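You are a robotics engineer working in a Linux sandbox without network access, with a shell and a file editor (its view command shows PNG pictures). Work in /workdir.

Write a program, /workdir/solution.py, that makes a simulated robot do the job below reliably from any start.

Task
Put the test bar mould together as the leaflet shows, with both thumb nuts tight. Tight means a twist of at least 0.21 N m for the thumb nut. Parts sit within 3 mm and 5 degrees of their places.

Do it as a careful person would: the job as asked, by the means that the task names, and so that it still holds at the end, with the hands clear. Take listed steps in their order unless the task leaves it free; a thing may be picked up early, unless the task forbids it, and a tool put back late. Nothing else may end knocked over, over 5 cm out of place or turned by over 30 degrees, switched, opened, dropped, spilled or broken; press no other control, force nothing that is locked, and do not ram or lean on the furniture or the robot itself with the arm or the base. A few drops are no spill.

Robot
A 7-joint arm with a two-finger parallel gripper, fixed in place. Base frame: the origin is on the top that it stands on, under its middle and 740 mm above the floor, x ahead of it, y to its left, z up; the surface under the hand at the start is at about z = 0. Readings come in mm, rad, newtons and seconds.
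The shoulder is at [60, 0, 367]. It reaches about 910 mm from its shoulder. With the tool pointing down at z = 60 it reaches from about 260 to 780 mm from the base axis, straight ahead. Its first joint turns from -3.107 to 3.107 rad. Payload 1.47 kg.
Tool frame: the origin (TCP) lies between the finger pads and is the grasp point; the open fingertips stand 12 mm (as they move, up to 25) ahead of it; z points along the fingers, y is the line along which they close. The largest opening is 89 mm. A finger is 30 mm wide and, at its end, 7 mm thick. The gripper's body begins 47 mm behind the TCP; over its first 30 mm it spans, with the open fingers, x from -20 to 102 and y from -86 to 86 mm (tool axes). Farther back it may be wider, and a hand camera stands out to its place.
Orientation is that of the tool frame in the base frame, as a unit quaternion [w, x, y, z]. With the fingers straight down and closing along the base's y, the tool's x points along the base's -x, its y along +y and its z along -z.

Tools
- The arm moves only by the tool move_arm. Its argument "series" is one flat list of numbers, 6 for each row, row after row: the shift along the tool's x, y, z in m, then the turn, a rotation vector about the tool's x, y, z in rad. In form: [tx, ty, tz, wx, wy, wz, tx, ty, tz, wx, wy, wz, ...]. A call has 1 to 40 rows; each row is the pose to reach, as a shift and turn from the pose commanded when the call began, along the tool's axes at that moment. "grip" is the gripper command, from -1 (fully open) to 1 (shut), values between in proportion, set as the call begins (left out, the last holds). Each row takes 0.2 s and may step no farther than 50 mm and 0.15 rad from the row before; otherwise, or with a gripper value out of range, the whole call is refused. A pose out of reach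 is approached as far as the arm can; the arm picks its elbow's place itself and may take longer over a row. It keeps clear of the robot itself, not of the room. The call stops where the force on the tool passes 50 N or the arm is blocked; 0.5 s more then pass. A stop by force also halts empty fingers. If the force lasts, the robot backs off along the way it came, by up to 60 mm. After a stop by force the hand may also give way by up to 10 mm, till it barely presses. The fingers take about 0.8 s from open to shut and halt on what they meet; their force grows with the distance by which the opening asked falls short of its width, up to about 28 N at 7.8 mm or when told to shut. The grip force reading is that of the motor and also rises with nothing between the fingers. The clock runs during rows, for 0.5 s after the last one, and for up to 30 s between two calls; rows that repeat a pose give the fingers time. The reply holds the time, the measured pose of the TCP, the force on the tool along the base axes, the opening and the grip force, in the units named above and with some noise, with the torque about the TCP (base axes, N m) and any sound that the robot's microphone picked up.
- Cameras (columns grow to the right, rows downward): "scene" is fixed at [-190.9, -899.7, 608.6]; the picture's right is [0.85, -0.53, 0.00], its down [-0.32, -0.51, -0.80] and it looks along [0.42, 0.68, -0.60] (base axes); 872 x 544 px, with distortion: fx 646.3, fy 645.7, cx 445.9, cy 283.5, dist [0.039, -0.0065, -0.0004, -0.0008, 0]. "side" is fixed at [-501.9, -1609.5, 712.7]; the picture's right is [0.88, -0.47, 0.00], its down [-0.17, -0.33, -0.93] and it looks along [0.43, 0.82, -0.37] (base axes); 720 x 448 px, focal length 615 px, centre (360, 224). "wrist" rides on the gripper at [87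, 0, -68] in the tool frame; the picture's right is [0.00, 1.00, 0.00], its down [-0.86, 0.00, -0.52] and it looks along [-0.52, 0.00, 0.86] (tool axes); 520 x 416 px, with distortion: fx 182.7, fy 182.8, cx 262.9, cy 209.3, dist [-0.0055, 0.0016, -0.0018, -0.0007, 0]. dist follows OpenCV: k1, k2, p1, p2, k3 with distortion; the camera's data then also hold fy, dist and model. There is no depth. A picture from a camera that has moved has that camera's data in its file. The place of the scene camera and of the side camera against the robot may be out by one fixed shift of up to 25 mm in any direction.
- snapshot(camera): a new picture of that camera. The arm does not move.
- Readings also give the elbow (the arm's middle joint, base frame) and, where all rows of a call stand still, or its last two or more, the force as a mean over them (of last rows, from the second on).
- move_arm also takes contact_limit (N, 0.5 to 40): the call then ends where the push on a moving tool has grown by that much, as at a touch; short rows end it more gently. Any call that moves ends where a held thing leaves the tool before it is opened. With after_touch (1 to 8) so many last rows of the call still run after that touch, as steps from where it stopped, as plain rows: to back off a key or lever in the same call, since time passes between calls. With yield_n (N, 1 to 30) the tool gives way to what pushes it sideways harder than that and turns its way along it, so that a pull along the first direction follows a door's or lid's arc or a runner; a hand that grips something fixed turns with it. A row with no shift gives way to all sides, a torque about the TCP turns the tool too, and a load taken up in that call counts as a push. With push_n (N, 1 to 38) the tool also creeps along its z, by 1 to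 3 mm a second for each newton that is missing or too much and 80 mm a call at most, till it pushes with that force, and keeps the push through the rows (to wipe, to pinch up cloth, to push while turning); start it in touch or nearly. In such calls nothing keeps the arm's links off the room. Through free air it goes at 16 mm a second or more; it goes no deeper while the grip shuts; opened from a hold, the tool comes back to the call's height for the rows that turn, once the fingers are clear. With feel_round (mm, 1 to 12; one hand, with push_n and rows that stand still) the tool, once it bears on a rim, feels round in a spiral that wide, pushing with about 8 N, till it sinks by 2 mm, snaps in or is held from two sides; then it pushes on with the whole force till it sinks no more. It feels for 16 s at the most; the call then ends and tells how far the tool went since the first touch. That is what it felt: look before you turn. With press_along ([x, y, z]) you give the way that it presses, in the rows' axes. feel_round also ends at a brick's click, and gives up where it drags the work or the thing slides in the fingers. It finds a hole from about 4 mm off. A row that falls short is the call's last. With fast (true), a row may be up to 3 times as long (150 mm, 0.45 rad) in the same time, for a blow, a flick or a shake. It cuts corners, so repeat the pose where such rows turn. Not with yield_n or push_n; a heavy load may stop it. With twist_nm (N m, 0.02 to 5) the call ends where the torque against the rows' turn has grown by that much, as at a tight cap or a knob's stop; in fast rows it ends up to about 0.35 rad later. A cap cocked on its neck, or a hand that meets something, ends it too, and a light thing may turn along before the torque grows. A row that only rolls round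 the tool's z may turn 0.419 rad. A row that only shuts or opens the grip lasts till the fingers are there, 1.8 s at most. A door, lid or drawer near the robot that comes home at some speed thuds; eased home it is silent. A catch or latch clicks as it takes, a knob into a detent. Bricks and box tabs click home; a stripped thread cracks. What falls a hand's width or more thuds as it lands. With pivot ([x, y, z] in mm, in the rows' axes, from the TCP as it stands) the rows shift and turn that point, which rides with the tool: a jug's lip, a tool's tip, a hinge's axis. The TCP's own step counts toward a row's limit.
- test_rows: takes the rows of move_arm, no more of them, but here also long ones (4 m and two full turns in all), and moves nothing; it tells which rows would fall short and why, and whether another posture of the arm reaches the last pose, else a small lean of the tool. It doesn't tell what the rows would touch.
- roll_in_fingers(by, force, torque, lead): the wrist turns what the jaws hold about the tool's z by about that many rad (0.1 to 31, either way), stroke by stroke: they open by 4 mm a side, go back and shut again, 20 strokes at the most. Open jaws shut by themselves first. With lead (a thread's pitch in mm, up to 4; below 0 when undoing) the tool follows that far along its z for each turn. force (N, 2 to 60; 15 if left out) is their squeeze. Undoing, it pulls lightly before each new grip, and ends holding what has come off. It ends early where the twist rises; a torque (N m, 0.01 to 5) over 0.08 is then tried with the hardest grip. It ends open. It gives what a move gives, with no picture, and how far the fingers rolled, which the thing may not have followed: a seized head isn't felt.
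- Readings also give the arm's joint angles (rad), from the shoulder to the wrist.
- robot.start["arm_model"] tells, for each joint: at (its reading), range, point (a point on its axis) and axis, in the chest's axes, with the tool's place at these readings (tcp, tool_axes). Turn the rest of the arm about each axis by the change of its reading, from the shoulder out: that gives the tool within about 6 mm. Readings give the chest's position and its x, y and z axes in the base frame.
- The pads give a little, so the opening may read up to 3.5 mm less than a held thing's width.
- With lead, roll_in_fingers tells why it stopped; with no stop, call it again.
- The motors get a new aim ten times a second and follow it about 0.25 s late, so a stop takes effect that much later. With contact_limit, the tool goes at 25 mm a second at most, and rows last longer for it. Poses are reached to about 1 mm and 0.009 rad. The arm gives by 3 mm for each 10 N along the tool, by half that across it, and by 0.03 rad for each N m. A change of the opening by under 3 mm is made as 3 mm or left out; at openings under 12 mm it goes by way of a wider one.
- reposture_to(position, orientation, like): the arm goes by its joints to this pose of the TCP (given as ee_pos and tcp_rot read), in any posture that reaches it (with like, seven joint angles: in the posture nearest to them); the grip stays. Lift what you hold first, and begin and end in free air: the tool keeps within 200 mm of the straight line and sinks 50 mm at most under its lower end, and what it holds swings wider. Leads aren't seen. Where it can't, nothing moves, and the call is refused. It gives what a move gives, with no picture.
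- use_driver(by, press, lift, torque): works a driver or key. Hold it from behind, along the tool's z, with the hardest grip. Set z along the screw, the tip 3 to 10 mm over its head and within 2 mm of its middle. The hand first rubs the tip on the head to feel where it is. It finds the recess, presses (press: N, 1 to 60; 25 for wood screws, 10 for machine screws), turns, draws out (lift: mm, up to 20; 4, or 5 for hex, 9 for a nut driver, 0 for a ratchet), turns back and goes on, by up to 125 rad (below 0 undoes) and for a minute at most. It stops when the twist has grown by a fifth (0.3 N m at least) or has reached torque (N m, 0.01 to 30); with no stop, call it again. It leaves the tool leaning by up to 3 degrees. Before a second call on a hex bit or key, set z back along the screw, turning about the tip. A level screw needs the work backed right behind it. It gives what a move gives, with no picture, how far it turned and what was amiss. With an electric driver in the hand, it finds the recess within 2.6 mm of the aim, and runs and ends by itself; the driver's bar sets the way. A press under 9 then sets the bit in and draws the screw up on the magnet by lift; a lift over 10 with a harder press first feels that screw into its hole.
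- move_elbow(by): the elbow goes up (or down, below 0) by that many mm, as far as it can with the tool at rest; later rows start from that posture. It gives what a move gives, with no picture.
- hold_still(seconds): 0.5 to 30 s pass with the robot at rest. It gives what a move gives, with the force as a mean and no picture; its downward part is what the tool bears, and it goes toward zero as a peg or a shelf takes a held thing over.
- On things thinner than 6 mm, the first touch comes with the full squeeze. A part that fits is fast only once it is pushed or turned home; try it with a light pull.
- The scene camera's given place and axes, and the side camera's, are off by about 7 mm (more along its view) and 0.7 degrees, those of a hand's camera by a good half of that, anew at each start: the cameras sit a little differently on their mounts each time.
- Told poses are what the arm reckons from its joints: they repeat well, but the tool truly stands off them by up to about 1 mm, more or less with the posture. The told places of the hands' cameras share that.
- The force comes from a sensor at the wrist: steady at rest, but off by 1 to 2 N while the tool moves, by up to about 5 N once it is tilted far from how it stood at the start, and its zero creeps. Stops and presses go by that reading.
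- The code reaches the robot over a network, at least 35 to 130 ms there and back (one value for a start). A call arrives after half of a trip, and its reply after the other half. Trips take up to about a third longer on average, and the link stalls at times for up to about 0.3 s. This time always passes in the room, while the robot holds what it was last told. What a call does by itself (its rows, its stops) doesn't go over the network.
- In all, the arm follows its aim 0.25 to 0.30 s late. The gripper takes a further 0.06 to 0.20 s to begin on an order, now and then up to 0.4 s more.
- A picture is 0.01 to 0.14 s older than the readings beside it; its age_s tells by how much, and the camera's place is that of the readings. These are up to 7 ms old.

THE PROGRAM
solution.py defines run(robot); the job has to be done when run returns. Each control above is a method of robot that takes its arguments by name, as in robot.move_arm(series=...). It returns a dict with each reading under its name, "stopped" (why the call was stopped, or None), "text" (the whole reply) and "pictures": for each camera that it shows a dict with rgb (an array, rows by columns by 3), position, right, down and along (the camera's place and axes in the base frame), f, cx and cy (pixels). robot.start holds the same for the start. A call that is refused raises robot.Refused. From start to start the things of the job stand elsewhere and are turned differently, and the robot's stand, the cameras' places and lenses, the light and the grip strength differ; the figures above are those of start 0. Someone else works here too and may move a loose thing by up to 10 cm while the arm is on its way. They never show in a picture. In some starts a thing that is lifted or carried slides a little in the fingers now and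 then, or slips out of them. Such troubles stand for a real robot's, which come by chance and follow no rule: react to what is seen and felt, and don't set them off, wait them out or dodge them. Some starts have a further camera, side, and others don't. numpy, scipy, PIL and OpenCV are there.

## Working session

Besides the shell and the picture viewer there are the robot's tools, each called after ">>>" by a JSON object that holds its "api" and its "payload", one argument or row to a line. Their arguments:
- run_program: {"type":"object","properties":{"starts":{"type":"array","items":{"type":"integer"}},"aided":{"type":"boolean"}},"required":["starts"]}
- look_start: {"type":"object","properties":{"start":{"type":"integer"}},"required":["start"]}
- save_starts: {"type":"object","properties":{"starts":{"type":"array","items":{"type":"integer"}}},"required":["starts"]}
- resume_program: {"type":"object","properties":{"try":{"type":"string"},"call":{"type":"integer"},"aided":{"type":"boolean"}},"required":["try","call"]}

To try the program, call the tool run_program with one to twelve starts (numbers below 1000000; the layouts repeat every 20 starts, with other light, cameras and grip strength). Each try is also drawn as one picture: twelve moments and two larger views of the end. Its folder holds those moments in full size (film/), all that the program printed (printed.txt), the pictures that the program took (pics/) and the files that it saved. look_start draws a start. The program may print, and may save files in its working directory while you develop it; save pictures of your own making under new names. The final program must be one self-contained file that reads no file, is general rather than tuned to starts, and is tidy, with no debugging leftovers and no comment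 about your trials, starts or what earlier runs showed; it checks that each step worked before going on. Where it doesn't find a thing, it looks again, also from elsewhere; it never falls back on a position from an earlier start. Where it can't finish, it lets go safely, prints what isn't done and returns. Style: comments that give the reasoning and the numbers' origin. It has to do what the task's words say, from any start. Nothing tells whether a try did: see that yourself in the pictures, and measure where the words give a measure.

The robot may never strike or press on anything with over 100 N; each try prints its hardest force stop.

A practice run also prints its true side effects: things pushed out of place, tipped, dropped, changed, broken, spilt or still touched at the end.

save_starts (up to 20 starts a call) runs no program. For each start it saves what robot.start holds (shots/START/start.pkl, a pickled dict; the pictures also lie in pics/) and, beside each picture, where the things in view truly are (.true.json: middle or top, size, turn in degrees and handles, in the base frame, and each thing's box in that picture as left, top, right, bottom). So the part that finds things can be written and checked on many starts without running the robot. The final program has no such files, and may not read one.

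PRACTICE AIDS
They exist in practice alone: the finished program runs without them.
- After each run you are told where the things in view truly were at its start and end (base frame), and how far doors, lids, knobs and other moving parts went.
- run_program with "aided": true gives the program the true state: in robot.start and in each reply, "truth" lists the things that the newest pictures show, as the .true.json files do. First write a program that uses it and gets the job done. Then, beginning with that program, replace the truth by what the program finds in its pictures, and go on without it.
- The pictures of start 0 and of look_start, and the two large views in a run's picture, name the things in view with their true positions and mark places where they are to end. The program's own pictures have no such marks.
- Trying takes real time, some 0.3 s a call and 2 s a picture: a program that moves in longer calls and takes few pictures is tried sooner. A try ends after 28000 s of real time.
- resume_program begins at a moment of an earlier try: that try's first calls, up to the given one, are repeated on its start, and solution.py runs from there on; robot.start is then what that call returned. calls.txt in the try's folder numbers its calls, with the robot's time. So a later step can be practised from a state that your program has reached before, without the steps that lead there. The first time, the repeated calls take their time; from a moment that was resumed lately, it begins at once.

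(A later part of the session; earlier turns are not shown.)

```bash
cd /workdir; cat src/c_parts.py src/d_see.py
```

```text
# ----------------------------------------------------------------- the parts
# Sizes were measured in the hand camera's pictures. A part's frame has its
# origin in the middle of its underside and x along its length.

PLATE_TOP = 18.0
BAR_HEIGHT = 22.0
STUD_X = 77.0
DOWEL_Y = 62.0
SLOT_PITCH = 26.0
SHORT_PINS = ((40.0, -39.0), (15.0, -13.0), (-10.0, 13.0))
STUD_TOP, DOWEL_TOP, SHORT_PIN_TOP = 65.0, 53.0, 32.0
STRAP_TOP = 50.0
# A nut slips over its stud till it is this far above the strap; there its M6 thread begins.
THREAD_LENGTH, THREAD_PITCH = 6.0, 1.0
HOLDER_FLOOR = 11.5


def line(start, end, depth=0.0, spacing=4.0):
    """Edge samples, as rows of place, direction and the depth of the side face below."""
    start, way = np.array(start, float), np.subtract(end, start, dtype=float)
    length = np.linalg.norm(way)
    count = max(2, round(length / spacing))
    margin = min(2.0, length * 0.36) / length
    shares = np.linspace(margin, 1 - margin, count)[:, None]
    return np.c_[start + shares * way, np.tile(way / length, (count, 1)), np.full(count, depth)]


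def ring(x, y, z, radius, count=14, depth=0.0):
    a = np.arange(count) * 2 * PI / count
    return np.c_[x + radius * np.cos(a), y + radius * np.sin(a), np.full(count, z),
                 -np.sin(a), np.cos(a), np.zeros(count), np.full(count, depth)]


def outline(corners, z, depth, spacing=4.0):
    """The edges of a top face, counter-clockwise, so that outside is to their right."""
    return np.vstack([line((*a, z), (*b, z), depth, spacing)
                      for a, b in zip(corners, corners[1:] + corners[:1])])


def oblong(x, y):
    return [(-x, -y), (x, -y), (x, y), (-x, y)]


def uprights(x, y, low, high, spacing=4.0):
    return np.vstack([line((*c, low), (*c, high), 0, spacing) for c in oblong(x, y)])


def three_holes(z, radius):
    return np.vstack([ring(x, 0, z, radius) for x in (-DOWEL_Y, 0, DOWEL_Y)])


class Shape:
    """A kind of thing. edges: what to see (the first group is searched for).
    solids: boxes to avoid. period: the turn after which it is the same again.
    colour: ranges for tint(). width, opening: the fingers on it and round it.
    depths, offsets: where they may take it, below its top and off its middle."""

    def __init__(self, name, edges, solids, period, colour=None, width=0.0, opening=0.0, depths=(), offsets=()):
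        self.name, self.edges, self.solids, self.period = name, np.vstack(edges), solids, period
        self.sketch = edges[0][::1 + len(edges[0]) // 80]
        self.colour, self.width, self.opening, self.depths = colour, width, opening, depths
        self.offsets = [0] + [sign * offset for offset in offsets for sign in (1, -1)]
        self.length, self.height = 2 * solids[0, 0, 0], solids[0, 2, 3] + solids[0, 2, 2]


def assembled(parts):
    """The plate as one shape with the (shape, seat) parts that are in place. Only
    bars and straps sit snugly enough for their edges to tell where it is."""
    mould = copy.copy(PLATE)
    for shape, seat in parts:
        mould.solids = joined(mould.solids, seat @ shape.solids)
        if shape in (BAR, STRAP):
            rows = shape.edges
            mould.edges = np.vstack([mould.edges, np.c_[carry(seat, rows[:, :3]), rows[:, 3:6] @ seat[:3, :3].T, rows[:, 6]]])
    return mould


def slotted_outline():
    corners = [(-74.8, -17), (74.8, -17), (74.8, 16.3)]
    for x in np.arange(2, -3, -1) * SLOT_PITCH:
        corners += [(x + 4.2, 16.3), (x + 4.2, 11), (x - 4.2, 11), (x - 4.2, 16.3)]
    return corners + [(-74.8, 16.3)]


def pin_boxes(places, top):
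    return boxes(*[(x - 3, x + 3, y - 3, y + 3, PLATE_TOP, top) for x, y in places])


STUDS = [(x, 0) for x in (-STUD_X, STUD_X)]
DOWELS = list(itertools.product((-STUD_X, STUD_X), (-DOWEL_Y, DOWEL_Y)))
# Against the beige table, steel and the cream dividers are a little blue.
GREY, CREAM = ((-0.14, 0.03), (0.04, 0.25)), ((-0.14, 0.05), (0.0, 0.2))
BLUE, RED, BRASS = ((-2, -0.2), (0.3, 2)), ((0.45, 3), (-0.4, 0.3)), ((-0.08, 0.3), (-1.2, -0.2))
PLATE = Shape("base plate", [outline(oblong(105, 80), PLATE_TOP, PLATE_TOP)],
              joined(boxes((-105, 105, -80, 80, 0, PLATE_TOP)), pin_boxes(STUDS, STUD_TOP),
                     pin_boxes(DOWELS, DOWEL_TOP), pin_boxes(SHORT_PINS, SHORT_PIN_TOP)), PI, GREY)
BAR = Shape("end bar", [outline(slotted_outline(), BAR_HEIGHT, BAR_HEIGHT), three_holes(BAR_HEIGHT, 3.5)],
            boxes((-74.8, 74.8, -17, 16.3, 0, BAR_HEIGHT)), 2 * PI, GREY, 34, 46, (18, 12), (8, 16, 26, 40))
STRAP = Shape("clamp strap", [outline(oblong(74.8, 17), 10, 10), three_holes(10, 3.7)],
              boxes((-74.8, 74.8, -17, 17, 0, 10)), PI, BLUE, 34, 46, (8.3,), (8, 16, 26, 40, 55))
DIVIDER = Shape("divider", [outline(oblong(65, 2.9), 22, 22), uprights(65, 2.9, 5, 22, 6),
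                            line((-65, -2, 0), (-65, 2, 0)), line((65, -2, 0), (65, 2, 0))],
                boxes((-65, 65, -2.9, 2.9, 0, 22)), PI, CREAM, 6, 15, (12, 7), (7, 21, 32, 45, 56))
BLOCK = Shape("stop block", [outline(oblong(9, 9), 38, 38, 3), outline(oblong(9, 9), 0, 0, 3), uprights(9, 9, 0, 38)],
              boxes((-9, 9, -9, 9, 0, 38)), PI / 2, RED, 18, 30, (13.5, 9, 28), (4, 7))
NUT = Shape("thumb nut", [ring(0, 0, 18, 13.5, 28, 12), ring(0, 0, 18, 3.2)],
            boxes((-12, 12, -12, 12, 0, 18)), PI / 6, BRASS, 27, 40, (12, 16))
HOLDER = Shape("divider holder", [outline(oblong(50, 85), 19, 19)], boxes((-50, 50, -85, 85, 0, 19)), PI)
# The leaflet is a 420 x 306 mm card that leans back at 60 degrees on a 193 mm
# foot; its origin is in the middle of its lower edge, y away from the reader.
LEAFLET_FACE = twist([0, 0, 0, PI / 3, 0, 0])
LEAFLET_CORNERS = carry(LEAFLET_FACE, [(-210, 0, 0), (210, 0, 0), (210, 306, 0), (-210, 306, 0)])
LEAFLET = Shape("leaflet", [np.vstack([line(a, b, 0, 20 if a[2] == b[2] else 35) for a, b in
                                       zip(LEAFLET_CORNERS, np.roll(LEAFLET_CORNERS, 1, 0))])],
                joined(LEAFLET_FACE @ boxes((-210, 210, 0, 306, -3, 0)), boxes((-180, 180, 95, 195, 0, 150))),
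                2 * PI)


class Part:
    """A thing at a pose; `home` is where it was found."""

    def __init__(self, shape, at):
        self.shape, self.at, self.home = shape, at, at

    @property
    def solids(self):
        return self.at @ self.shape.solids


def solids_of(parts):
    return joined(*[part.solids for part in parts])


def seats():
    """The leaflet's steps: each shape with its seats in the plate's frame. The
    bars' slots (their +y side) face the middle."""
    ends = [(STUD_X, PI / 2), (-STUD_X, -PI / 2)]
    on_bars = PLATE_TOP + BAR_HEIGHT
    return [(BAR, [pose(x, 0, PLATE_TOP, yaw) for x, yaw in ends]),
            (DIVIDER, [pose(0, k * SLOT_PITCH, PLATE_TOP) for k in range(-2, 3)]),
            (BLOCK, [pose(x, y, PLATE_TOP) for x, y in SHORT_PINS]),
            (STRAP, [pose(x, 0, on_bars, yaw) for x, yaw in ends]),
            (NUT, [pose(x, 0, STRAP_TOP) for x, _ in ends])]


# -------------------------------------------------------------------- seeing

# Contrast is taken relative to the lightness, so that an edge counts the same in
# light and shade; this offset keeps the grain of dark areas down.
DARK = 20.0


class View:
    """A picture with its camera. `solids` are the boxes that block its sight."""

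    def __init__(self, picture):
        self.rgb = np.asarray(picture["rgb"])
        left, _, right = np.linalg.svd(np.array([picture[k] for k in ("right", "down", "along")], float).T)
        self.told = np.eye(4)
        self.told[:3, :3], self.told[:3, 3] = left @ right, picture["position"]
        self.eye, self.tool, self.to_arm = self.told, None, None
        self.focal = np.array([picture["f"], picture.get("fy", picture["f"])], float)
        self.centre = np.array([picture["cx"], picture["cy"]], float)
        self.lens = np.array(picture.get("dist", [0] * 5), float)
        # Channels: lightness, redness, blueness. Colour has half the grain of
        # lightness, and under glare it alone tells steel from the table.
        red, green, blue = cv2.split(cv2.GaussianBlur(self.rgb.astype(np.float32), (0, 0), 0.6))
        self.image = np.dstack([(red + green + blue) / 3, 2.2 * (red - green), 2.2 * (blue - green)])
        dx, dy = (cv2.Sobel(self.image, -1, *order, scale=1 / 8) / (self.image[..., :1] + DARK)
                  for order in ((1, 0), (0, 1)))
        self.tensor = np.dstack([(dx * dx).sum(2), (dx * dy).sum(2), (dy * dy).sum(2)])
        self.clear = np.ones(self.rgb.shape[:2], np.uint8)

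    def mask_hand(self, tool, opening):
        self.tool = tool
        self.clear[:] = 1
        self.mask(tool @ np.delete(hand_boxes(opening), [4, 5], 0))

    def mask(self, solids):
        """Leave out the pixels that boxes near the camera cover."""
        height, width = self.clear.shape
        grid = np.stack(np.meshgrid(np.arange(1, width, 3), np.arange(1, height, 3)), -1)
        sights = np.c_[((grid - self.centre) / self.focal).reshape(-1, 2), np.ones(grid[..., 0].size)]
        covered = hidden(self.eye[:3, 3], carry(self.eye, sights * 250), solids)
        clear = cv2.resize((~covered).reshape(grid.shape[:2]).astype(np.uint8), (width, height),
                           interpolation=cv2.INTER_NEAREST)
        self.clear &= cv2.erode(clear, np.ones((3, 3), np.uint8))

    def pixels(self, points):
        """Where points show; far outside the picture if they are behind the lens."""
        local = carry(inverse(self.eye), points)
        flat = np.clip(local[..., :2] / np.maximum(local[..., 2:], 1e-3), -2.5, 2.5)
        x, y = flat[..., 0], flat[..., 1]
        k1, k2, p1, p2, k3 = self.lens
        r = np.minimum(x * x + y * y, 4)
        gain = 1 + r * (k1 + r * (k2 + r * k3))
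        bent = np.stack([x * gain + 2 * p1 * x * y + p2 * (r + 2 * x * x),
                         y * gain + 2 * p2 * x * y + p1 * (r + 2 * y * y)], -1)
        return np.where(local[..., 2:] > 5, bent * self.focal + self.centre, -1e4)

    def sample(self, image, pixels):
        pixels = pixels.astype(np.float32)
        return cv2.remap(image, pixels[..., 0], pixels[..., 1], cv2.INTER_LINEAR)

    def edge_maps(self, grid, others):
        """For a level grid of points: which of them the view sees, and how clearly
        (0 to 1) an edge runs through each in each of the 12 directions."""
        pixels = self.pixels(grid)
        seen = self.sample(self.clear, pixels) > 0
        xx, xy, yy = self.sample(self.tensor, pixels).transpose(2, 0, 1)
        per_y, per_x = np.gradient(pixels.astype(np.float32), axis=(0, 1))
        # Towards the horizon, many points crowd into one pixel and tell nothing.
        seen &= np.abs(per_x[..., 0] * per_y[..., 1] - per_x[..., 1] * per_y[..., 0]) > 0.1
        seen[seen] = ~hidden(self.eye[:3, 3], grid[seen], others)
        maps = []
        for direction in np.arange(12) * PI / 12:
            u, v = (math.cos(direction) * per_x + math.sin(direction) * per_y).transpose(2, 0, 1)
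            along = np.abs(u * u * xx + 2 * u * v * xy + v * v * yy) / (u * u + v * v + 1e-9)
            strength = np.maximum(0, np.sqrt(np.abs(xx + yy - along)) - 1.5 * np.sqrt(along) - 0.008)
            maps.append(cv2.dilate(strength / (strength + 0.03), np.ones((2, 2))))
        return seen, np.array(maps, np.float32) * seen

    def edges(self, part, reach, others):
        """Look for the part's visible edges within `reach` pixels. Gives their
        places on the part, the pixels and normals found, and a weight for each
        (0 where no edge shows)."""
        rows = part.shape.edges
        points = carry(part.at, rows[:, :3])
        at = self.pixels(points)
        along = self.pixels(carry(part.at, rows[:, :3] + 0.5 * rows[:, 3:6])) - at
        size = np.linalg.norm(along, axis=1, keepdims=True) + 1e-9
        normal = np.c_[-along[:, 1], along[:, 0]] / size
        steps = np.arange(-reach - 0.75, reach + 0.8, 0.25)
        window = at[:, None] + normal[:, None] * steps[:, None]
        # A side face seen as a sliver blurs its two edges into one: skip those.
        sliver = ((self.pixels(carry(part.at, rows[:, :3] - rows[:, 6:] * [0, 0, 1])) - at) * normal).sum(1)
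        seen = (self.sample(self.clear, window).all(1) & (size[:, 0] > 0.05) & ~((sliver > 0.4) & (sliver < 2.5))
                & ~hidden(self.eye[:3, 3], points, joined(part.solids, others)))
        if not seen.any():
            return rows[:0, :3], at[:0], normal[:0], np.zeros(0)
        at, normal, window, sliver = at[seen], normal[seen], window[seen], sliver[seen]
        slope, contrast = self.slopes(window, (along / size)[seen])
        # Where a side face shows, its lower edge follows the upper one: the pair
        # tells the two apart.
        lower = self.slopes(window + (normal * sliver[:, None])[:, None], (along / size)[seen])[1]
        merit = contrast / (contrast + 0.06) + 0.7 * (sliver[:, None] > 0.4) * lower / (lower + 0.06)
        steps = steps[2:-2]
        peak = (slope[:, 1:-1] >= slope[:, :-2]) & (slope[:, 1:-1] > slope[:, 2:])
        merit = (merit * np.minimum(1, contrast / 0.05) * np.exp(-(steps / reach) ** 2 / 2))[:, 1:-1] * peak
        index, best = np.arange(len(at)), merit.argmax(1)
        before, top, after = (slope[index, best + k] for k in range(3))
        offset = steps[best + 1] + 0.25 * np.clip((before - after) / (2 * (before - 2 * top + after) - 1e-9), -1, 1)
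        # Grain gives contrasts up to about 0.03; real edges mostly exceed 0.08.
        weight = np.clip((contrast[index, best + 1] - 0.03) / 0.05, 0, 1) * peak[index, best]
        return rows[seen, :3], at + normal * offset[:, None], normal, weight

    def slopes(self, window, along):
        """The change of colour over one pixel along rows of quarter-pixel steps,
        plain and relative to the lightness."""
        profile = sum(self.sample(self.image, window + k * along[:, None]) for k in (-1, 0, 1)) / 3
        slope = np.linalg.norm(profile[:, 4:] - profile[:, :-4], axis=2)
        return slope, slope / (profile[:, 2:-2, 0] + DARK)


def match(part, views, others):
    """The share of the part's visible edge samples that show within a pixel of
    where they should, and how many are visible."""
    hits = count = 0
    for view in views:
        places, found, normal, weight = view.edges(part, 1.5, others)
        miss = np.abs(((view.pixels(carry(part.at, places)) - found) * normal).sum(1))
        hits, count = hits + (weight * (miss < 1)).sum(), count + len(weight)
    return hits / max(count, 1), count


def tint(part, views, others):
    """How much redder and bluer than the table round it a part's top is."""
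    top = ring(0, 0, 0, 0.6, 8)[:, :3] @ part.shape.solids[0, :3, :3] + [0, 0, part.shape.height]
    table = ring(*part.at[:2, 3], 0, part.shape.length / 2 + 45, 24)[:, :3]
    medians = []
    for points in (carry(part.at, top), table):
        colours = []
        for view in views:
            pixels = view.pixels(points)[None]
            seen = (view.sample(view.clear, pixels)[0] > 0) & ~hidden(view.eye[:3, 3], points, others)
            colours.append(view.sample(view.rgb, pixels)[0, seen])
        logs = np.log(np.vstack(colours) + 4.0)
        medians.append(np.median(logs[:, ::2] - logs[:, 1:2], 0) if len(logs) else np.full(2, np.nan))
    return medians[0] - medians[1]


def fit(parts, views, spread, others, reaches=(4, 2.5, 1.5, 1.5), mount=None):
    """Move the parts till their edges lie on those in the views (robust
    Gauss-Newton). `spread` is how far each may be off in its own six axes.
    With `mount`, the camera's seat on the hand is solved for as well and
    returned, and each view may be off as much as the arm's readings are."""
    spreads = [spread] * len(parts)
    if mount is not None:
        spreads += [(0.8, 0.8, 0.8, 0.006, 0.006, 0.006)] + [(0.4, 0.4, 0.4, 0.001, 0.001, 0.001)] * len(views)
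    stiffness = np.maximum(np.concatenate(spreads), 1e-5) ** -2.0
    state = np.zeros((len(spreads), 6))
    origins = [part.at for part in parts]

    def apply():
        for part, origin, six in zip(parts, origins, state):
            part.at = origin @ twist(six)
        for view, six in zip(views, state[len(parts) + 1:]):
            view.eye = view.told @ mount @ twist(state[len(parts)] + six)

    apply()
    for reach in reaches:
        found = [(i, j, view.edges(part, reach, joined(others, solids_of(p for p in parts if p is not part))))
                 for i, part in enumerate(parts) for j, view in enumerate(views)]
        for _ in range(3):
            normal_matrix, gradient = np.diag(stiffness), stiffness * state.ravel()
            for i, j, (places, pixels, normal, weight) in found:
                view, to_eye = views[j], inverse(views[j].eye) @ parts[i].at
                local = carry(to_eye, places)
                miss = ((view.pixels(carry(parts[i].at, places)) - pixels) * normal).sum(1)
                pull = np.c_[normal, -(normal * local[:, :2]).sum(1) / local[:, 2]] * view.focal[0] / local[:, 2:]
                slopes = np.zeros((len(miss), len(state), 6))
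                slopes[:, i] = np.c_[pull @ to_eye[:3, :3], np.cross(places, pull @ to_eye[:3, :3])]
                if mount is not None:
                    slopes[:, len(parts)] = slopes[:, len(parts) + 1 + j] = -np.c_[pull, np.cross(local, pull)]
                slopes = slopes.reshape(len(miss), state.size)
                # Samples on one edge err together, so each counts as good to 0.6 px only.
                weight = weight / (1 + (miss / (0.3 * reach)) ** 2) / 0.6 ** 2
                normal_matrix = normal_matrix + slopes.T @ (slopes * weight[:, None])
                gradient = gradient + slopes.T @ (weight * miss)
            state -= np.linalg.solve(normal_matrix, gradient).reshape(-1, 6)
            apply()
    return None if mount is None else mount @ twist(state[len(parts)])


def refit(part, views, spread, others, starts, good):
    """Fit a part from the first of some poses and, unless a `good` share of its
    edges then match, from the others too. Gives the share at the best pose."""
    tried = []
    for part.at in starts:
        fit([part], views, spread, others)
        share, count = match(part, views, others)
        # Few visible samples can match by chance, and the first pose is the likeliest.
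        tried.append((share * count / (count + 8) + 0.05 * (not tried), share, part.at))
        if tried[0][1] > good:
            break
    _, share, part.at = max(tried, key=lambda entry: entry[0])
    return share


def seek(shape, views, centre, radius, others, cell=2.0, rest=0.0, most=8):
    """The likeliest poses of a shape that rests at a given height, within a
    square round `centre`: its sketch is slid and turned over the edge maps."""
    sketch = shape.sketch
    margin = math.ceil(np.hypot(*sketch[:, :2].T).max() / cell) + 1
    size = 2 * round(radius / cell) + 1
    ticks = (np.arange(size + 2 * margin) - size // 2 - margin) * cell
    heights, level = np.unique(sketch[:, 2].round(1), return_inverse=True)
    maps = []
    for z in heights:
        grid = np.stack(np.meshgrid(centre[0] + ticks, centre[1] + ticks, z + rest), -1)[:, :, 0]
        seen = strength = 0
        for view in views:
            sees, shows = view.edge_maps(grid, others)
            seen, strength = seen + sees, strength + shows
        # What no view sees counts as a faint edge. The 13th map is for sloping edges.
        merged = ((strength + 0.05) / (seen + 0.2)).astype(np.float32)
        maps.append([*merged, merged.max(0)])
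    best, best_yaw = np.zeros((2, size, size), np.float32)
    for yaw in np.linspace(0, shape.period, math.ceil(shape.period * margin / 1.6), endpoint=False):
        corners = np.round(carry(pose(yaw=yaw), sketch[:, :3])[:, :2] / cell).astype(int) + margin
        turns = np.round((np.arctan2(sketch[:, 4], sketch[:, 3]) + yaw) * 12 / PI).astype(int) % 12
        score = np.zeros_like(best)
        for (x, y), k, turn in zip(corners, level, np.where(sketch[:, 5], 12, turns)):
            score += maps[k][turn][y:y + size, x:x + size]
        best_yaw[score > best] = yaw
        best = np.maximum(best, score)
    rows, columns = np.nonzero(best == cv2.dilate(best, np.ones((7, 7))))
    order = np.argsort(-best[rows, columns])[:most]
    return [pose(centre[0] + ticks[x + margin], centre[1] + ticks[y + margin], rest, best_yaw[y, x])
            for y, x in zip(rows[order], columns[order])]


def mount_by_fingers(views):
    """A first guess at how far the camera sits off its told place: the shift
    that lays the outline of the open, black fingers on that in the pictures."""
    half = FULL_OPENING / 2
    rims = [((-12, half, 11), (12, half, 11), (0, 0, 1)), ((-14, half, 8), (-14, half, -20), (-1, 0, 0)),
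            ((15, half + 3, 11.5), (15, half + 7, 11.5), (0, 0, 1)), ((15, half + 8, 9), (15, half + 8, -4), (0, 1, 0))]
    rim = np.vstack([np.c_[np.linspace(a, b, 6), np.tile(out, (6, 1))] for a, b, out in rims])
    rim = np.vstack([rim, rim * [1, -1, 1, 1, -1, 1]])
    view = views[0]
    # The fingers are the only thing that is dark in every picture.
    lightness = np.log(np.max([v.image[..., 0] for v in views], 0) + DARK)
    shift = np.zeros(3)
    for step in (2.2, 0.3):
        shifts = shift + step * np.array(list(itertools.product(range(-9, 10), repeat=3)))
        outside, inside = (view.sample(lightness, view.pixels(
            carry(view.tool, rim[:, :3] + side * (0.6 + step / 2) * rim[:, 3:])
            - (shifts @ view.told[:3, :3].T)[:, None])) for side in (1, -1))
        shift = shifts[(outside - inside).sum(1).argmax()]
    return pose(*shift)
```

```bash
cd /workdir; cat src/e_scene.py src/f_plan.py
```

```text
# ----------------------------------------------------------------- the scene

TABLE = boxes((-1500, 1500, -1500, 1500, -50, 0))
# The stand's foot under the slab.
FOOT = boxes((-110, 80, -80, 160, 0, 68))
# Well over the leaflet, which at 265 mm is the tallest thing on the table.
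SURVEY_HEIGHT = 350.0
COUNTS = {shape: len(places) for shape, places in seats()}
# How far a part's pose may be off in its own axes before a fit, for fit().
ON_TABLE = (3, 3, 0, 0, 0, 0.03)
# From close by, the arm's errors also seem to lift and tilt things a little.
AS_SEEN = (3, 3, 1.5, 0.004, 0.004, 0.02)


class Scene:
    """What is known to be where, and the looking that tells it."""

    def __init__(self, robot, arm):
        self.robot, self.arm = robot, arm
        self.told_mount, self.mount = None, np.eye(4)
        self.plate = self.leaflet = self.holder = self.last_seen = None
        self.loose, self.placed, self.first_places = [], [], []
        self.mould_in_doubt = False

    def solids(self, *without):
        parts = [self.plate, self.leaflet, self.holder, *self.loose]
        return solids_of(part for part in parts if part and part not in without)

    def obstacles(self):
        # Until the leaflet is found, it may stand anywhere.
        return joined(TABLE if self.leaflet else shifted(TABLE, z=275), self.solids())

    def snapshot(self):
        return View(self.robot.snapshot(camera="wrist")["pictures"]["wrist"])

    def mounted(self, view):
        view.eye = view.told @ self.mount
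        view.mask_hand(view.told @ inverse(self.told_mount), self.arm.opening)
        return view

    def look(self, past_load=True):
        view = self.mounted(self.snapshot())
        if past_load and len(self.arm.load):
            view.mask(view.tool @ self.arm.load)
        # Pictures and readings place the tool up to 1 mm apart.
        view.to_arm = self.arm.tool @ inverse(view.tool)
        return view

    def look_at(self, target, away, earlier=()):
        """A picture of a point from about `away` mm, if possible with the camera
        on another side than in the earlier views."""
        options = []
        for yaw, pitch, far in itertools.product(np.arange(12) * PI / 6, (0.3, 0, -0.3, -0.6), (1, 1.4)):
            tool = pointing_down(0, 0, 0, yaw, pitch)
            # The fingers hide the picture's lower part, so aim above its middle.
            tool[:3, 3] = target - carry(tool @ self.told_mount, [0, -0.3 * far * away, far * away])
            if clearance(tool @ self.arm.carried(), joined(self.obstacles(), stand_boxes(tool))) < 25:
                continue
            blind = hidden(carry(tool, self.told_mount[:3, 3]), target + ring(0, 0, 0, 0.3 * away)[:, :3],
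                           joined(stand_boxes(tool), self.solids()), 70).mean()
            alike = sum(math.cos(yaw - heading(view.tool)) for view in earlier)
            options.append((self.arm.strain(tool) + 6 * blind + 0.7 * alike + 2 * pitch ** 2 + 5 * far, tool))
        for _, tool in sorted(options, key=lambda option: option[0])[:6]:
            try:
                self.arm.travel(self.obstacles(), tool)
                return self.look()
            except Setback:
                continue
        raise Setback("no place to look at %s from" % np.round(target))

    def look_round(self, x, y):
        """Three pictures from high above a place, a third of a turn apart. They
        also give a first calibration of the camera."""
        views, mounts, yaw = [], [], heading(self.arm.aim)
        for turn in (0, 2 * PI / 3, -2 * PI / 3):
            self.arm.travel(self.obstacles(), pointing_down(x, y, SURVEY_HEIGHT, yaw + turn))
            views.append(self.snapshot())
            mounts.append(untwist(inverse(self.arm.tool) @ views[-1].told))
        self.told_mount = twist(np.mean(mounts, 0))
        self.mount = mount_by_fingers([self.mounted(view) for view in views])
        return [self.mounted(view) for view in views]

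    def spot(self, shape, views, centre, radius, wanted=1, cell=2.0, rest=0.0):
        """Up to `wanted` new parts of a shape that the views show, best first."""
        others, found = joined(SLAB, self.solids(self.holder)), []
        for at in seek(shape, views, centre, radius, others, cell, rest, 12 + 4 * wanted):
            for turn in (0, PI) if shape is BAR else (0,):
                part = Part(shape, at @ pose(yaw=turn))
                if not self.plausible(part, views, others):
                    continue
                # Plate and leaflet come first, when the camera's tilt is not yet well known.
                fit([part], views, (2 * cell, 2 * cell, 0, 0, 0, 0.1), others, mount=None if self.leaflet else self.mount)
                share, count = match(part, views, others)
                # Few visible samples can match by chance.
                found.append((share * count / (count + len(shape.sketch) / 2), part))
        if shape in (PLATE, LEAFLET): print(shape.name, [('%.2f' % m, show(p.at)) for m, p in sorted(found, key=lambda pair: -pair[0])[:2]])  #dev
        chosen = []
        for merit, part in sorted(found, key=lambda pair: -pair[0]):
            if merit > 0.5 and clearance(part.solids, solids_of(chosen)) > 0:
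                chosen.append(part)
        if shape is DIVIDER:
            # Any straight edge in the room resembles one divider, but not a row of them.
            rows = [[b for b in chosen if (np.abs(carry(inverse(a.at), b.at[:3, 3])[:2]) < (15, 140)).all()]
                    for a in self.lying(DIVIDER) or chosen]
            chosen = max(rows, key=len, default=[])
        return chosen[:wanted]

    def plausible(self, part, views, others):
        """Not inside something else, and right in colour; a leaflet faces the plate."""
        if clearance(part.solids, joined(FOOT, others)) < -3:
            return False
        if part.shape is LEAFLET:
            return carry(inverse(part.at), self.plate.at[:3, 3])[1] < 0
        return all(low < value < high for value, (low, high) in zip(tint(part, views, others), part.shape.colour))

    def find_plate(self):
        """Look round from above the hand's start, then from in front of the arm."""
        start = self.arm.aim[:2, 3]
        self.arm.move(pointing_down(*start, SURVEY_HEIGHT, heading(self.arm.aim)), opening=FULL_OPENING)
        for place in (start, (380, 0), (300, -250), (300, 250)):
            views = self.look_round(*place)
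            for self.plate in self.spot(PLATE, views, place, 520, cell=3):
                self.calibrate(views)
                return views
        raise Setback("the base plate was not found")

    def find_leaflet(self, views):
        for target in ([0, 0, 0], [0, 200, 0], [0, -200, 0]):
            views += self.look_twice(carry(self.plate.at, target), 400)
            self.calibrate(views)
            for self.leaflet in self.spot(LEAFLET, views, self.plate.at[:2, 3], 360, cell=4):
                return
        raise Setback("the leaflet, which the hand has to keep clear of, was not found")

    def look_twice(self, target, away):
        """Two pictures of a point, as far as they can be had."""
        pair = []
        for _ in range(2):
            with contextlib.suppress(Setback):
                pair.append(self.look_at(target, away, pair))
        return pair

    def orient_plate(self, views):
        """The outline leaves a half turn open; the short pins, which stand out
        from the smooth top, settle it."""
        pins = np.array([[(x, y, PLATE_TOP + z) for z in (3, 8, 13)] for x, y in SHORT_PINS])
        turns = [self.plate.at, self.plate.at @ pose(yaw=PI)]
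        contrasts = [cv2.GaussianBlur(view.tensor[..., ::2].sum(2), (0, 0), 1) for view in views]
        evidence = [sum(np.log(0.01 + np.sqrt(view.sample(busy, view.pixels(carry(at, pins)))).mean(1)).sum()
                        for view, busy in zip(views, contrasts)) for at in turns]
        print('pins', np.round(evidence, 1))  #dev
        self.plate.at = turns[int(np.argmax(evidence))]

    def lying(self, shape):
        return [part for part in self.loose if part.shape is shape]

    def missing(self, shape):
        return COUNTS[shape] - len(self.lying(shape)) - sum(kind is shape for kind, _ in self.placed)

    def place(self, shape, seat):
        self.placed.append((shape, seat))
        self.plate.shape = assembled(self.placed)

    def collect(self, views, centre, radius, shapes=COUNTS):
        """Add the missing parts that the views show."""
        for shape in shapes:
            if views and self.missing(shape):
                self.loose += self.spot(shape, views, centre, radius, self.missing(shape),
                                        rest=HOLDER_FLOOR if shape is DIVIDER else 0)
        if views and self.lying(DIVIDER) and self.missing(DIVIDER):
            self.loose += self.spot(DIVIDER, views, self.lying(DIVIDER)[0].at[:2, 3], 140, self.missing(DIVIDER),
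                                    rest=HOLDER_FLOOR)
        dividers = [part.at for part in self.lying(DIVIDER)]
        if len(dividers) == COUNTS[DIVIDER]:
            self.holder = Part(HOLDER, pose(*np.mean(dividers, 0)[:2, 3], 0, heading(dividers[0])))

    def calibrate(self, views):
        """Solve for the camera's seat on the hand, with all that is found so far."""
        for _ in range(2):
            self.mount = fit([self.plate] + self.loose, views, ON_TABLE,
                             joined(SLAB, self.solids(self.plate, self.holder, *self.loose)), mount=self.mount)

    def survey(self):
        """Find the plate and the leaflet from high up, then the parts from lower down."""
        views = self.find_plate()
        self.find_leaflet(views)
        self.take_stock(views, [view for x, away in ((-320, 280), (0, 210), (320, 280))
                                for view in self.look_twice(carry(self.plate.at, [x, 0, 0]), away)])
        self.last_seen = self.plate.at[:3, 3]
        self.first_places = [part.at[:2, 3] for part in [self.plate, *self.loose]]
        for part in self.loose:
            part.home = part.at
        self.outline_table()

    def outline_table(self):
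        """The table reaches at least as far as the things on it."""
        corners = [carry(box, [(x, y, -1) for x, y in oblong(1, 1)]) for box in self.solids()]
        self.arm.table = cv2.convexHull(np.vstack([SHOULDER, *corners])[:, :2].astype(np.float32))

    def take_stock(self, far, near):
        """The large and the colourful parts come first: they improve the calibration
        that the others need."""
        self.calibrate(far + near)
        self.orient_plate(far[-2:] + near)
        for shapes in ((STRAP, BAR, BLOCK), COUNTS):
            self.collect(near, self.plate.at[:2, 3], 620, shapes)
            self.calibrate(far + near)
        print('mount', six(self.mount), 'plate', show(self.plate.at), [self.missing(shape) for shape in COUNTS])  #dev

    def confirm(self, view, target, spread=ON_TABLE):
        """Fit a loose part and its neighbours in a new view. Those that should show
        but don't are taken off the list, to be searched for."""
        near = [part for part in self.loose if distance(part.at, target.at) < 200]
        for part in near:
            others, before = joined(SLAB, self.solids(part, self.holder)), part.at
            fit([part], [view], spread, others)
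            share, count = match(part, [view], others)
            if part is target: print('confirm %.2f %d' % (share, count), six(inverse(before) @ part.at), len(near))  #dev
            if part is not target:
                part.at = before
            if share < 0.55 and part is target or share < 0.3 and count > len(part.shape.sketch) / 2:
                print('lost', part.shape.name, show(before), '%.2f %d' % (share, count))  #dev
                self.lose(part, before)
        if any(part not in self.loose for part in near):
            raise Setback("a part is no longer where it was")

    def lose(self, part, near):
        self.loose.remove(part)
        self.last_seen = near[:3, 3]

    def search(self):
        """Look for missing parts round the place where one was last seen, then all over."""
        places = [(self.last_seen, 220, 170)] + [(carry(self.plate.at, [x, 0, 0]), 300, 320) for x in (0, -350, 350)]
        for centre, away, radius in places:
            if any(self.missing(shape) for shape in COUNTS):
                self.collect(self.look_twice(centre * [1, 1, 0], away), centre[:2], radius)
                print('search', centre.round(), [self.missing(shape) for shape in COUNTS], show(self.loose[-1].at) if self.loose else '')  #dev

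    def mould_in(self, views):
        """The mould's pose as some views have it. It stands loose, so it may have slid."""
        mould, others = Part(self.plate.shape, self.plate.at), joined(SLAB, self.solids(self.plate))
        slides = [pose(x, y, 0, yaw) for x, y, yaw in itertools.product((0, -5, 5), (0, -5, 5), (0, -0.05, 0.05))]
        share = refit(mould, views, AS_SEEN, others, self.plate.at @ slides, 0.7)
        print('plate', six(inverse(self.plate.at) @ mould.at), '%.2f %d' % match(mould, views[-1:], others))  #dev
        if share < 0.55:
            self.mould_in_doubt = True
            raise Setback("the mould is not where it was")
        if distance(self.plate.at, mould.at) > 3 or angle_between(self.plate.at, mould.at) > 0.02:
            self.plate.at = pose(*mould.at[:2, 3], 0, heading(mould.at))
        return mould.at

    def find_mould_again(self):
        views, old = self.look_twice(self.plate.at[:3, 3], 280), self.plate.at
        mould, others = Part(self.plate.shape, old), joined(SLAB, self.solids(self.plate))
        found = seek(PLATE, views, old[:2, 3], 130, others) if views else []
        # The outline leaves a half turn open; the nearer heading is the likelier.
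        starts = [min(at, at @ pose(yaw=PI), key=lambda at: angle_between(at, old)) for at in found]
        if refit(mould, views, ON_TABLE, others, [old] + starts, 0.8) < 0.55:
            raise Setback("the mould was not found again")
        print('mould again', show(old), show(mould.at))  #dev
        self.plate.at, self.mould_in_doubt = mould.at, False

    def sits(self, part, seat, views):
        """Whether some views show a part at a pose in the plate's frame. It is also
        looked for higher up and aslant, where it may have stuck."""
        expected = self.mould_in(views) @ seat
        starts = [expected @ twist([0, 0, lift, 0, tilt, 0]) for lift in range(0, 33, 4)
                  for tilt in (0, 0.08, -0.08, 0.16, -0.16) if abs(tilt) * part.shape.length / 2 < lift + 2]
        share = refit(part, views, (1, 1, 1, 0.005, 0.01, 0.02), joined(SLAB, self.solids(part)), starts, 0.75)
        print('sits', part.shape.name, six(inverse(expected) @ part.at), '%.2f' % share)  #dev
        # The task allows 3 mm and 0.087 rad.
        return share > 0.5 and distance(part.at, expected) < 2.5 and angle_between(part.at, expected) < 0.06

# ------------------------------------------------------------------ planning

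# Fingertips and loads travel at this height, 20 mm over the studs.
CARRY = 85.0
PITCHES = (0, 0.15, -0.15, 0.3, -0.3, 0.5, -0.5, 0.7, -0.7, 0.9, -0.9)

# The part, its pose as the hold sees it, the tool's pose in its frame, and
# the pose in the plate's frame to bring it to.
Plan = collections.namedtuple("Plan", "part start hold goal")


def holds(shape):
    """The ways to hold a shape, as (cost, tool pose in its frame), best first:
    deep, in the middle and upright."""
    found = []
    pad = np.array([(x, 0, -z) for x in range(-15, 16, 3) for z in range(0, 25)], float)
    for (rank, depth), offset, pitch in itertools.product(enumerate(shape.depths), shape.offsets, PITCHES):
        # A pitched fingertip leads with a corner; what counts is where the pad bears.
        tips = pointing_down(0, 0, shape.height - depth + 15 * abs(math.sin(pitch)), 0, pitch)
        points = carry(tips, pad)
        bearing = points[points[:, 2] < shape.height, 0].mean()
        hold = shifted(tips, x=offset - bearing) @ pose(z=-tip_ahead(shape.width))
        cost = 0.6 * rank + (offset / (0.2 * shape.length)) ** 2 + 8 * pitch ** 2
        # A part that is not the same after a half turn can be held from either end.
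        found += [(cost, pose(yaw=turn) @ hold) for turn in ((0, PI) if shape.period > PI else (0,))]
    return sorted(found, key=lambda pair: pair[0])


class Planner:
    """Chooses how to take a part so that it can also be put where it belongs."""

    def __init__(self, arm, scene):
        self.arm, self.scene = arm, scene
        self.shunned = []  # tool poses at which a part did not go in

    def effort(self, tool, hand, others, *onward):
        """The cost of coming straight down to a tool pose and going on from there;
        infinite if the hand would touch something or the arm can't do it."""
        top = at_height(tool, hand, CARRY + 25)
        way = [blend(tool, top, share) for share in (0, 0.15, 0.4, 1)] + steps_through([tool, *onward], 40, 0.3)
        gap = min(min(clearance(t @ hand, others, 6), clearance(t @ hand, stand_boxes(t), 6) - 0.5) for t in way)
        if gap < 1:
            return math.inf
        failed = sum(distance(tool, other) < 20 and angle_between(tool, other) < 0.2 for other in self.shunned)
        return ((6 - gap) / 3) ** 2 + self.arm.strain(top, tool, *onward) + 4 * failed

    def best_places(self, shape, places, frame, hold, others):
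        """Of some places (cost, pose in a frame) and the turns that leave a shape the
        same, those that are easiest to reach with a hold."""
        hand = joined(hand_boxes(shape.opening), hand_boxes(shape.width))
        turns = [pose(yaw=k * shape.period) for k in range(round(2 * PI / shape.period))]
        options = [(cost + self.arm.strain(frame @ at @ turn @ hold), cost, at @ turn)
                   for cost, at in places for turn in turns]
        rated = []
        # The strain at the place itself is quick to reckon, and the effort is never less.
        for least, cost, at in sorted(options, key=lambda option: option[0]):
            if least < min([effort + 1 for effort, _ in rated], default=math.inf):
                rated.append((cost + self.effort(frame @ at @ hold, hand, others), at))
        return sorted((pair for pair in rated if pair[0] < math.inf), key=lambda pair: pair[0])[:2]

    def choose(self, parts, goals):
        """The cheapest plan that takes one of some like parts to one of the goals
        (cost, pose in the plate's frame), or None: a best-first search."""
        shape, scene = parts[0].shape, self.scene
        order, refused = itertools.count(), set()

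        def allowed(tool):
            if tool.tobytes() in refused or not self.arm.allows(tool):
                refused.add(tool.tobytes())
            return tool.tobytes() not in refused

        # A plan is filled in step by step: the hold, the goal, the part.
        queue = [(cost, next(order), Plan(None, None, hold, None)) for cost, hold in holds(shape)]
        while queue:
            cost, _, plan = heapq.heappop(queue)
            steps = []
            if plan.goal is None:
                steps = [(more, plan._replace(goal=goal)) for more, goal in
                         self.best_places(shape, goals, scene.plate.at, plan.hold, scene.solids(*parts))]
            elif plan.part is None:
                steps = [(more, plan._replace(part=part, start=start)) for part in parts for more, start in
                         self.best_places(shape, [(0, part.at)], np.eye(4), plan.hold, scene.solids(part))]
            elif allowed(scene.plate.at @ plan.goal @ plan.hold) and allowed(plan.start @ plan.hold):
                print('plan %.1f' % cost, show(plan.start), six(inverse(pointing_down(0, 0, 0, 0)) @ plan.hold), show(plan.goal), len(refused))  #dev
                return plan
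            for more, step in steps:
                heapq.heappush(queue, (cost + more, next(order), step))
        return None

    def spare_places(self, part):
        """Free places within easy reach to set a part down at, as goals. Those
        between the places where things were found are sure to be on the table."""
        scene, goals = self.scene, []
        others = joined(FOOT, scene.solids(part))
        for (a, b), yaw in itertools.product(itertools.combinations_with_replacement(scene.first_places, 2),
                                             np.arange(0, min(PI, part.shape.period), PI / 4)):
            at = pose(*(a + b) / 2, 0, yaw)
            reach, room = math.hypot(*(at[:2, 3] - SHOULDER[:2])), clearance(at @ part.shape.solids, others, 60)
            if room > 25:
                goals.append((abs(reach - 420) / 100 + (60 - room) / 20, inverse(scene.plate.at) @ at))
        return sorted(goals, key=lambda goal: goal[0])[:8]

    def drag(self, part):
        """For a flat part beyond the fingers' grasp: the pose, in its frame, of the
        shut fingers leaning out with a corner on its top, and the shift to draw it by."""
        hand, others, options = hand_boxes(0), self.scene.solids(part), []
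        out = part.at[:2, 3] - SHOULDER[:2]
        bearing, length = math.atan2(out[1], out[0]), max(50.0, np.linalg.norm(out) - 640)
        for offset, pitch, turn in itertools.product((0, 25, -25, 45, -45), (0, 0.4, 0.7, 0.9, 1.05), (0, 0.3, -0.3)):
            tool = (pointing_down(*carry(part.at, [offset, 0, part.shape.height]), bearing, pitch)
                    @ pose(15 * (pitch > 0), 0, -tip_ahead(0)))
            shift = -length * np.array([math.cos(bearing + turn), math.sin(bearing + turn)])
            room = min(clearance(shifted(part.solids, *shift * share), others) for share in (0.3, 0.6, 1))
            cost = self.effort(tool, hand, others, shifted(tool, *shift))
            options.append((cost + (offset / 40) ** 2 + abs(turn) + (30 - room) / 5, tool, shift))
        for cost, tool, shift in sorted(options, key=lambda option: option[0]):
            if cost < math.inf and self.arm.allows(tool):
                return inverse(part.at) @ tool, shift
        raise Setback("the %s is out of reach" % part.shape.name)

    def stroke(self, seat):
        """The tool poses between which to roll a nut: upright, with the fingertips 3 mm
        over its seat, and as far apart as the arm has room for."""
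        hand, others, options = hand_boxes(NUT.opening), self.scene.solids(), []
        for yaw, length in itertools.product(np.arange(12) * PI / 6, (2.8, 2.0, 1.2)):
            start = self.scene.plate.at @ seat @ pointing_down(0, 0, 3 + tip_ahead(NUT.width), yaw)
            end = start @ pose(yaw=length)
            options.append((self.effort(start, hand, others, end) - length, start, end))
        for cost, start, end in sorted(options, key=lambda option: option[0]):
            # Near its column, the robot wants more room for the camera at some headings.
            if cost < math.inf and all(map(self.arm.allows, [start, *steps_through([start, end], 1, 0.35)])):
                print('stroke %.1f' % cost, show(start), show(end))  #dev
                return start, end
        raise Setback("the hand has no room to turn the nut")
```

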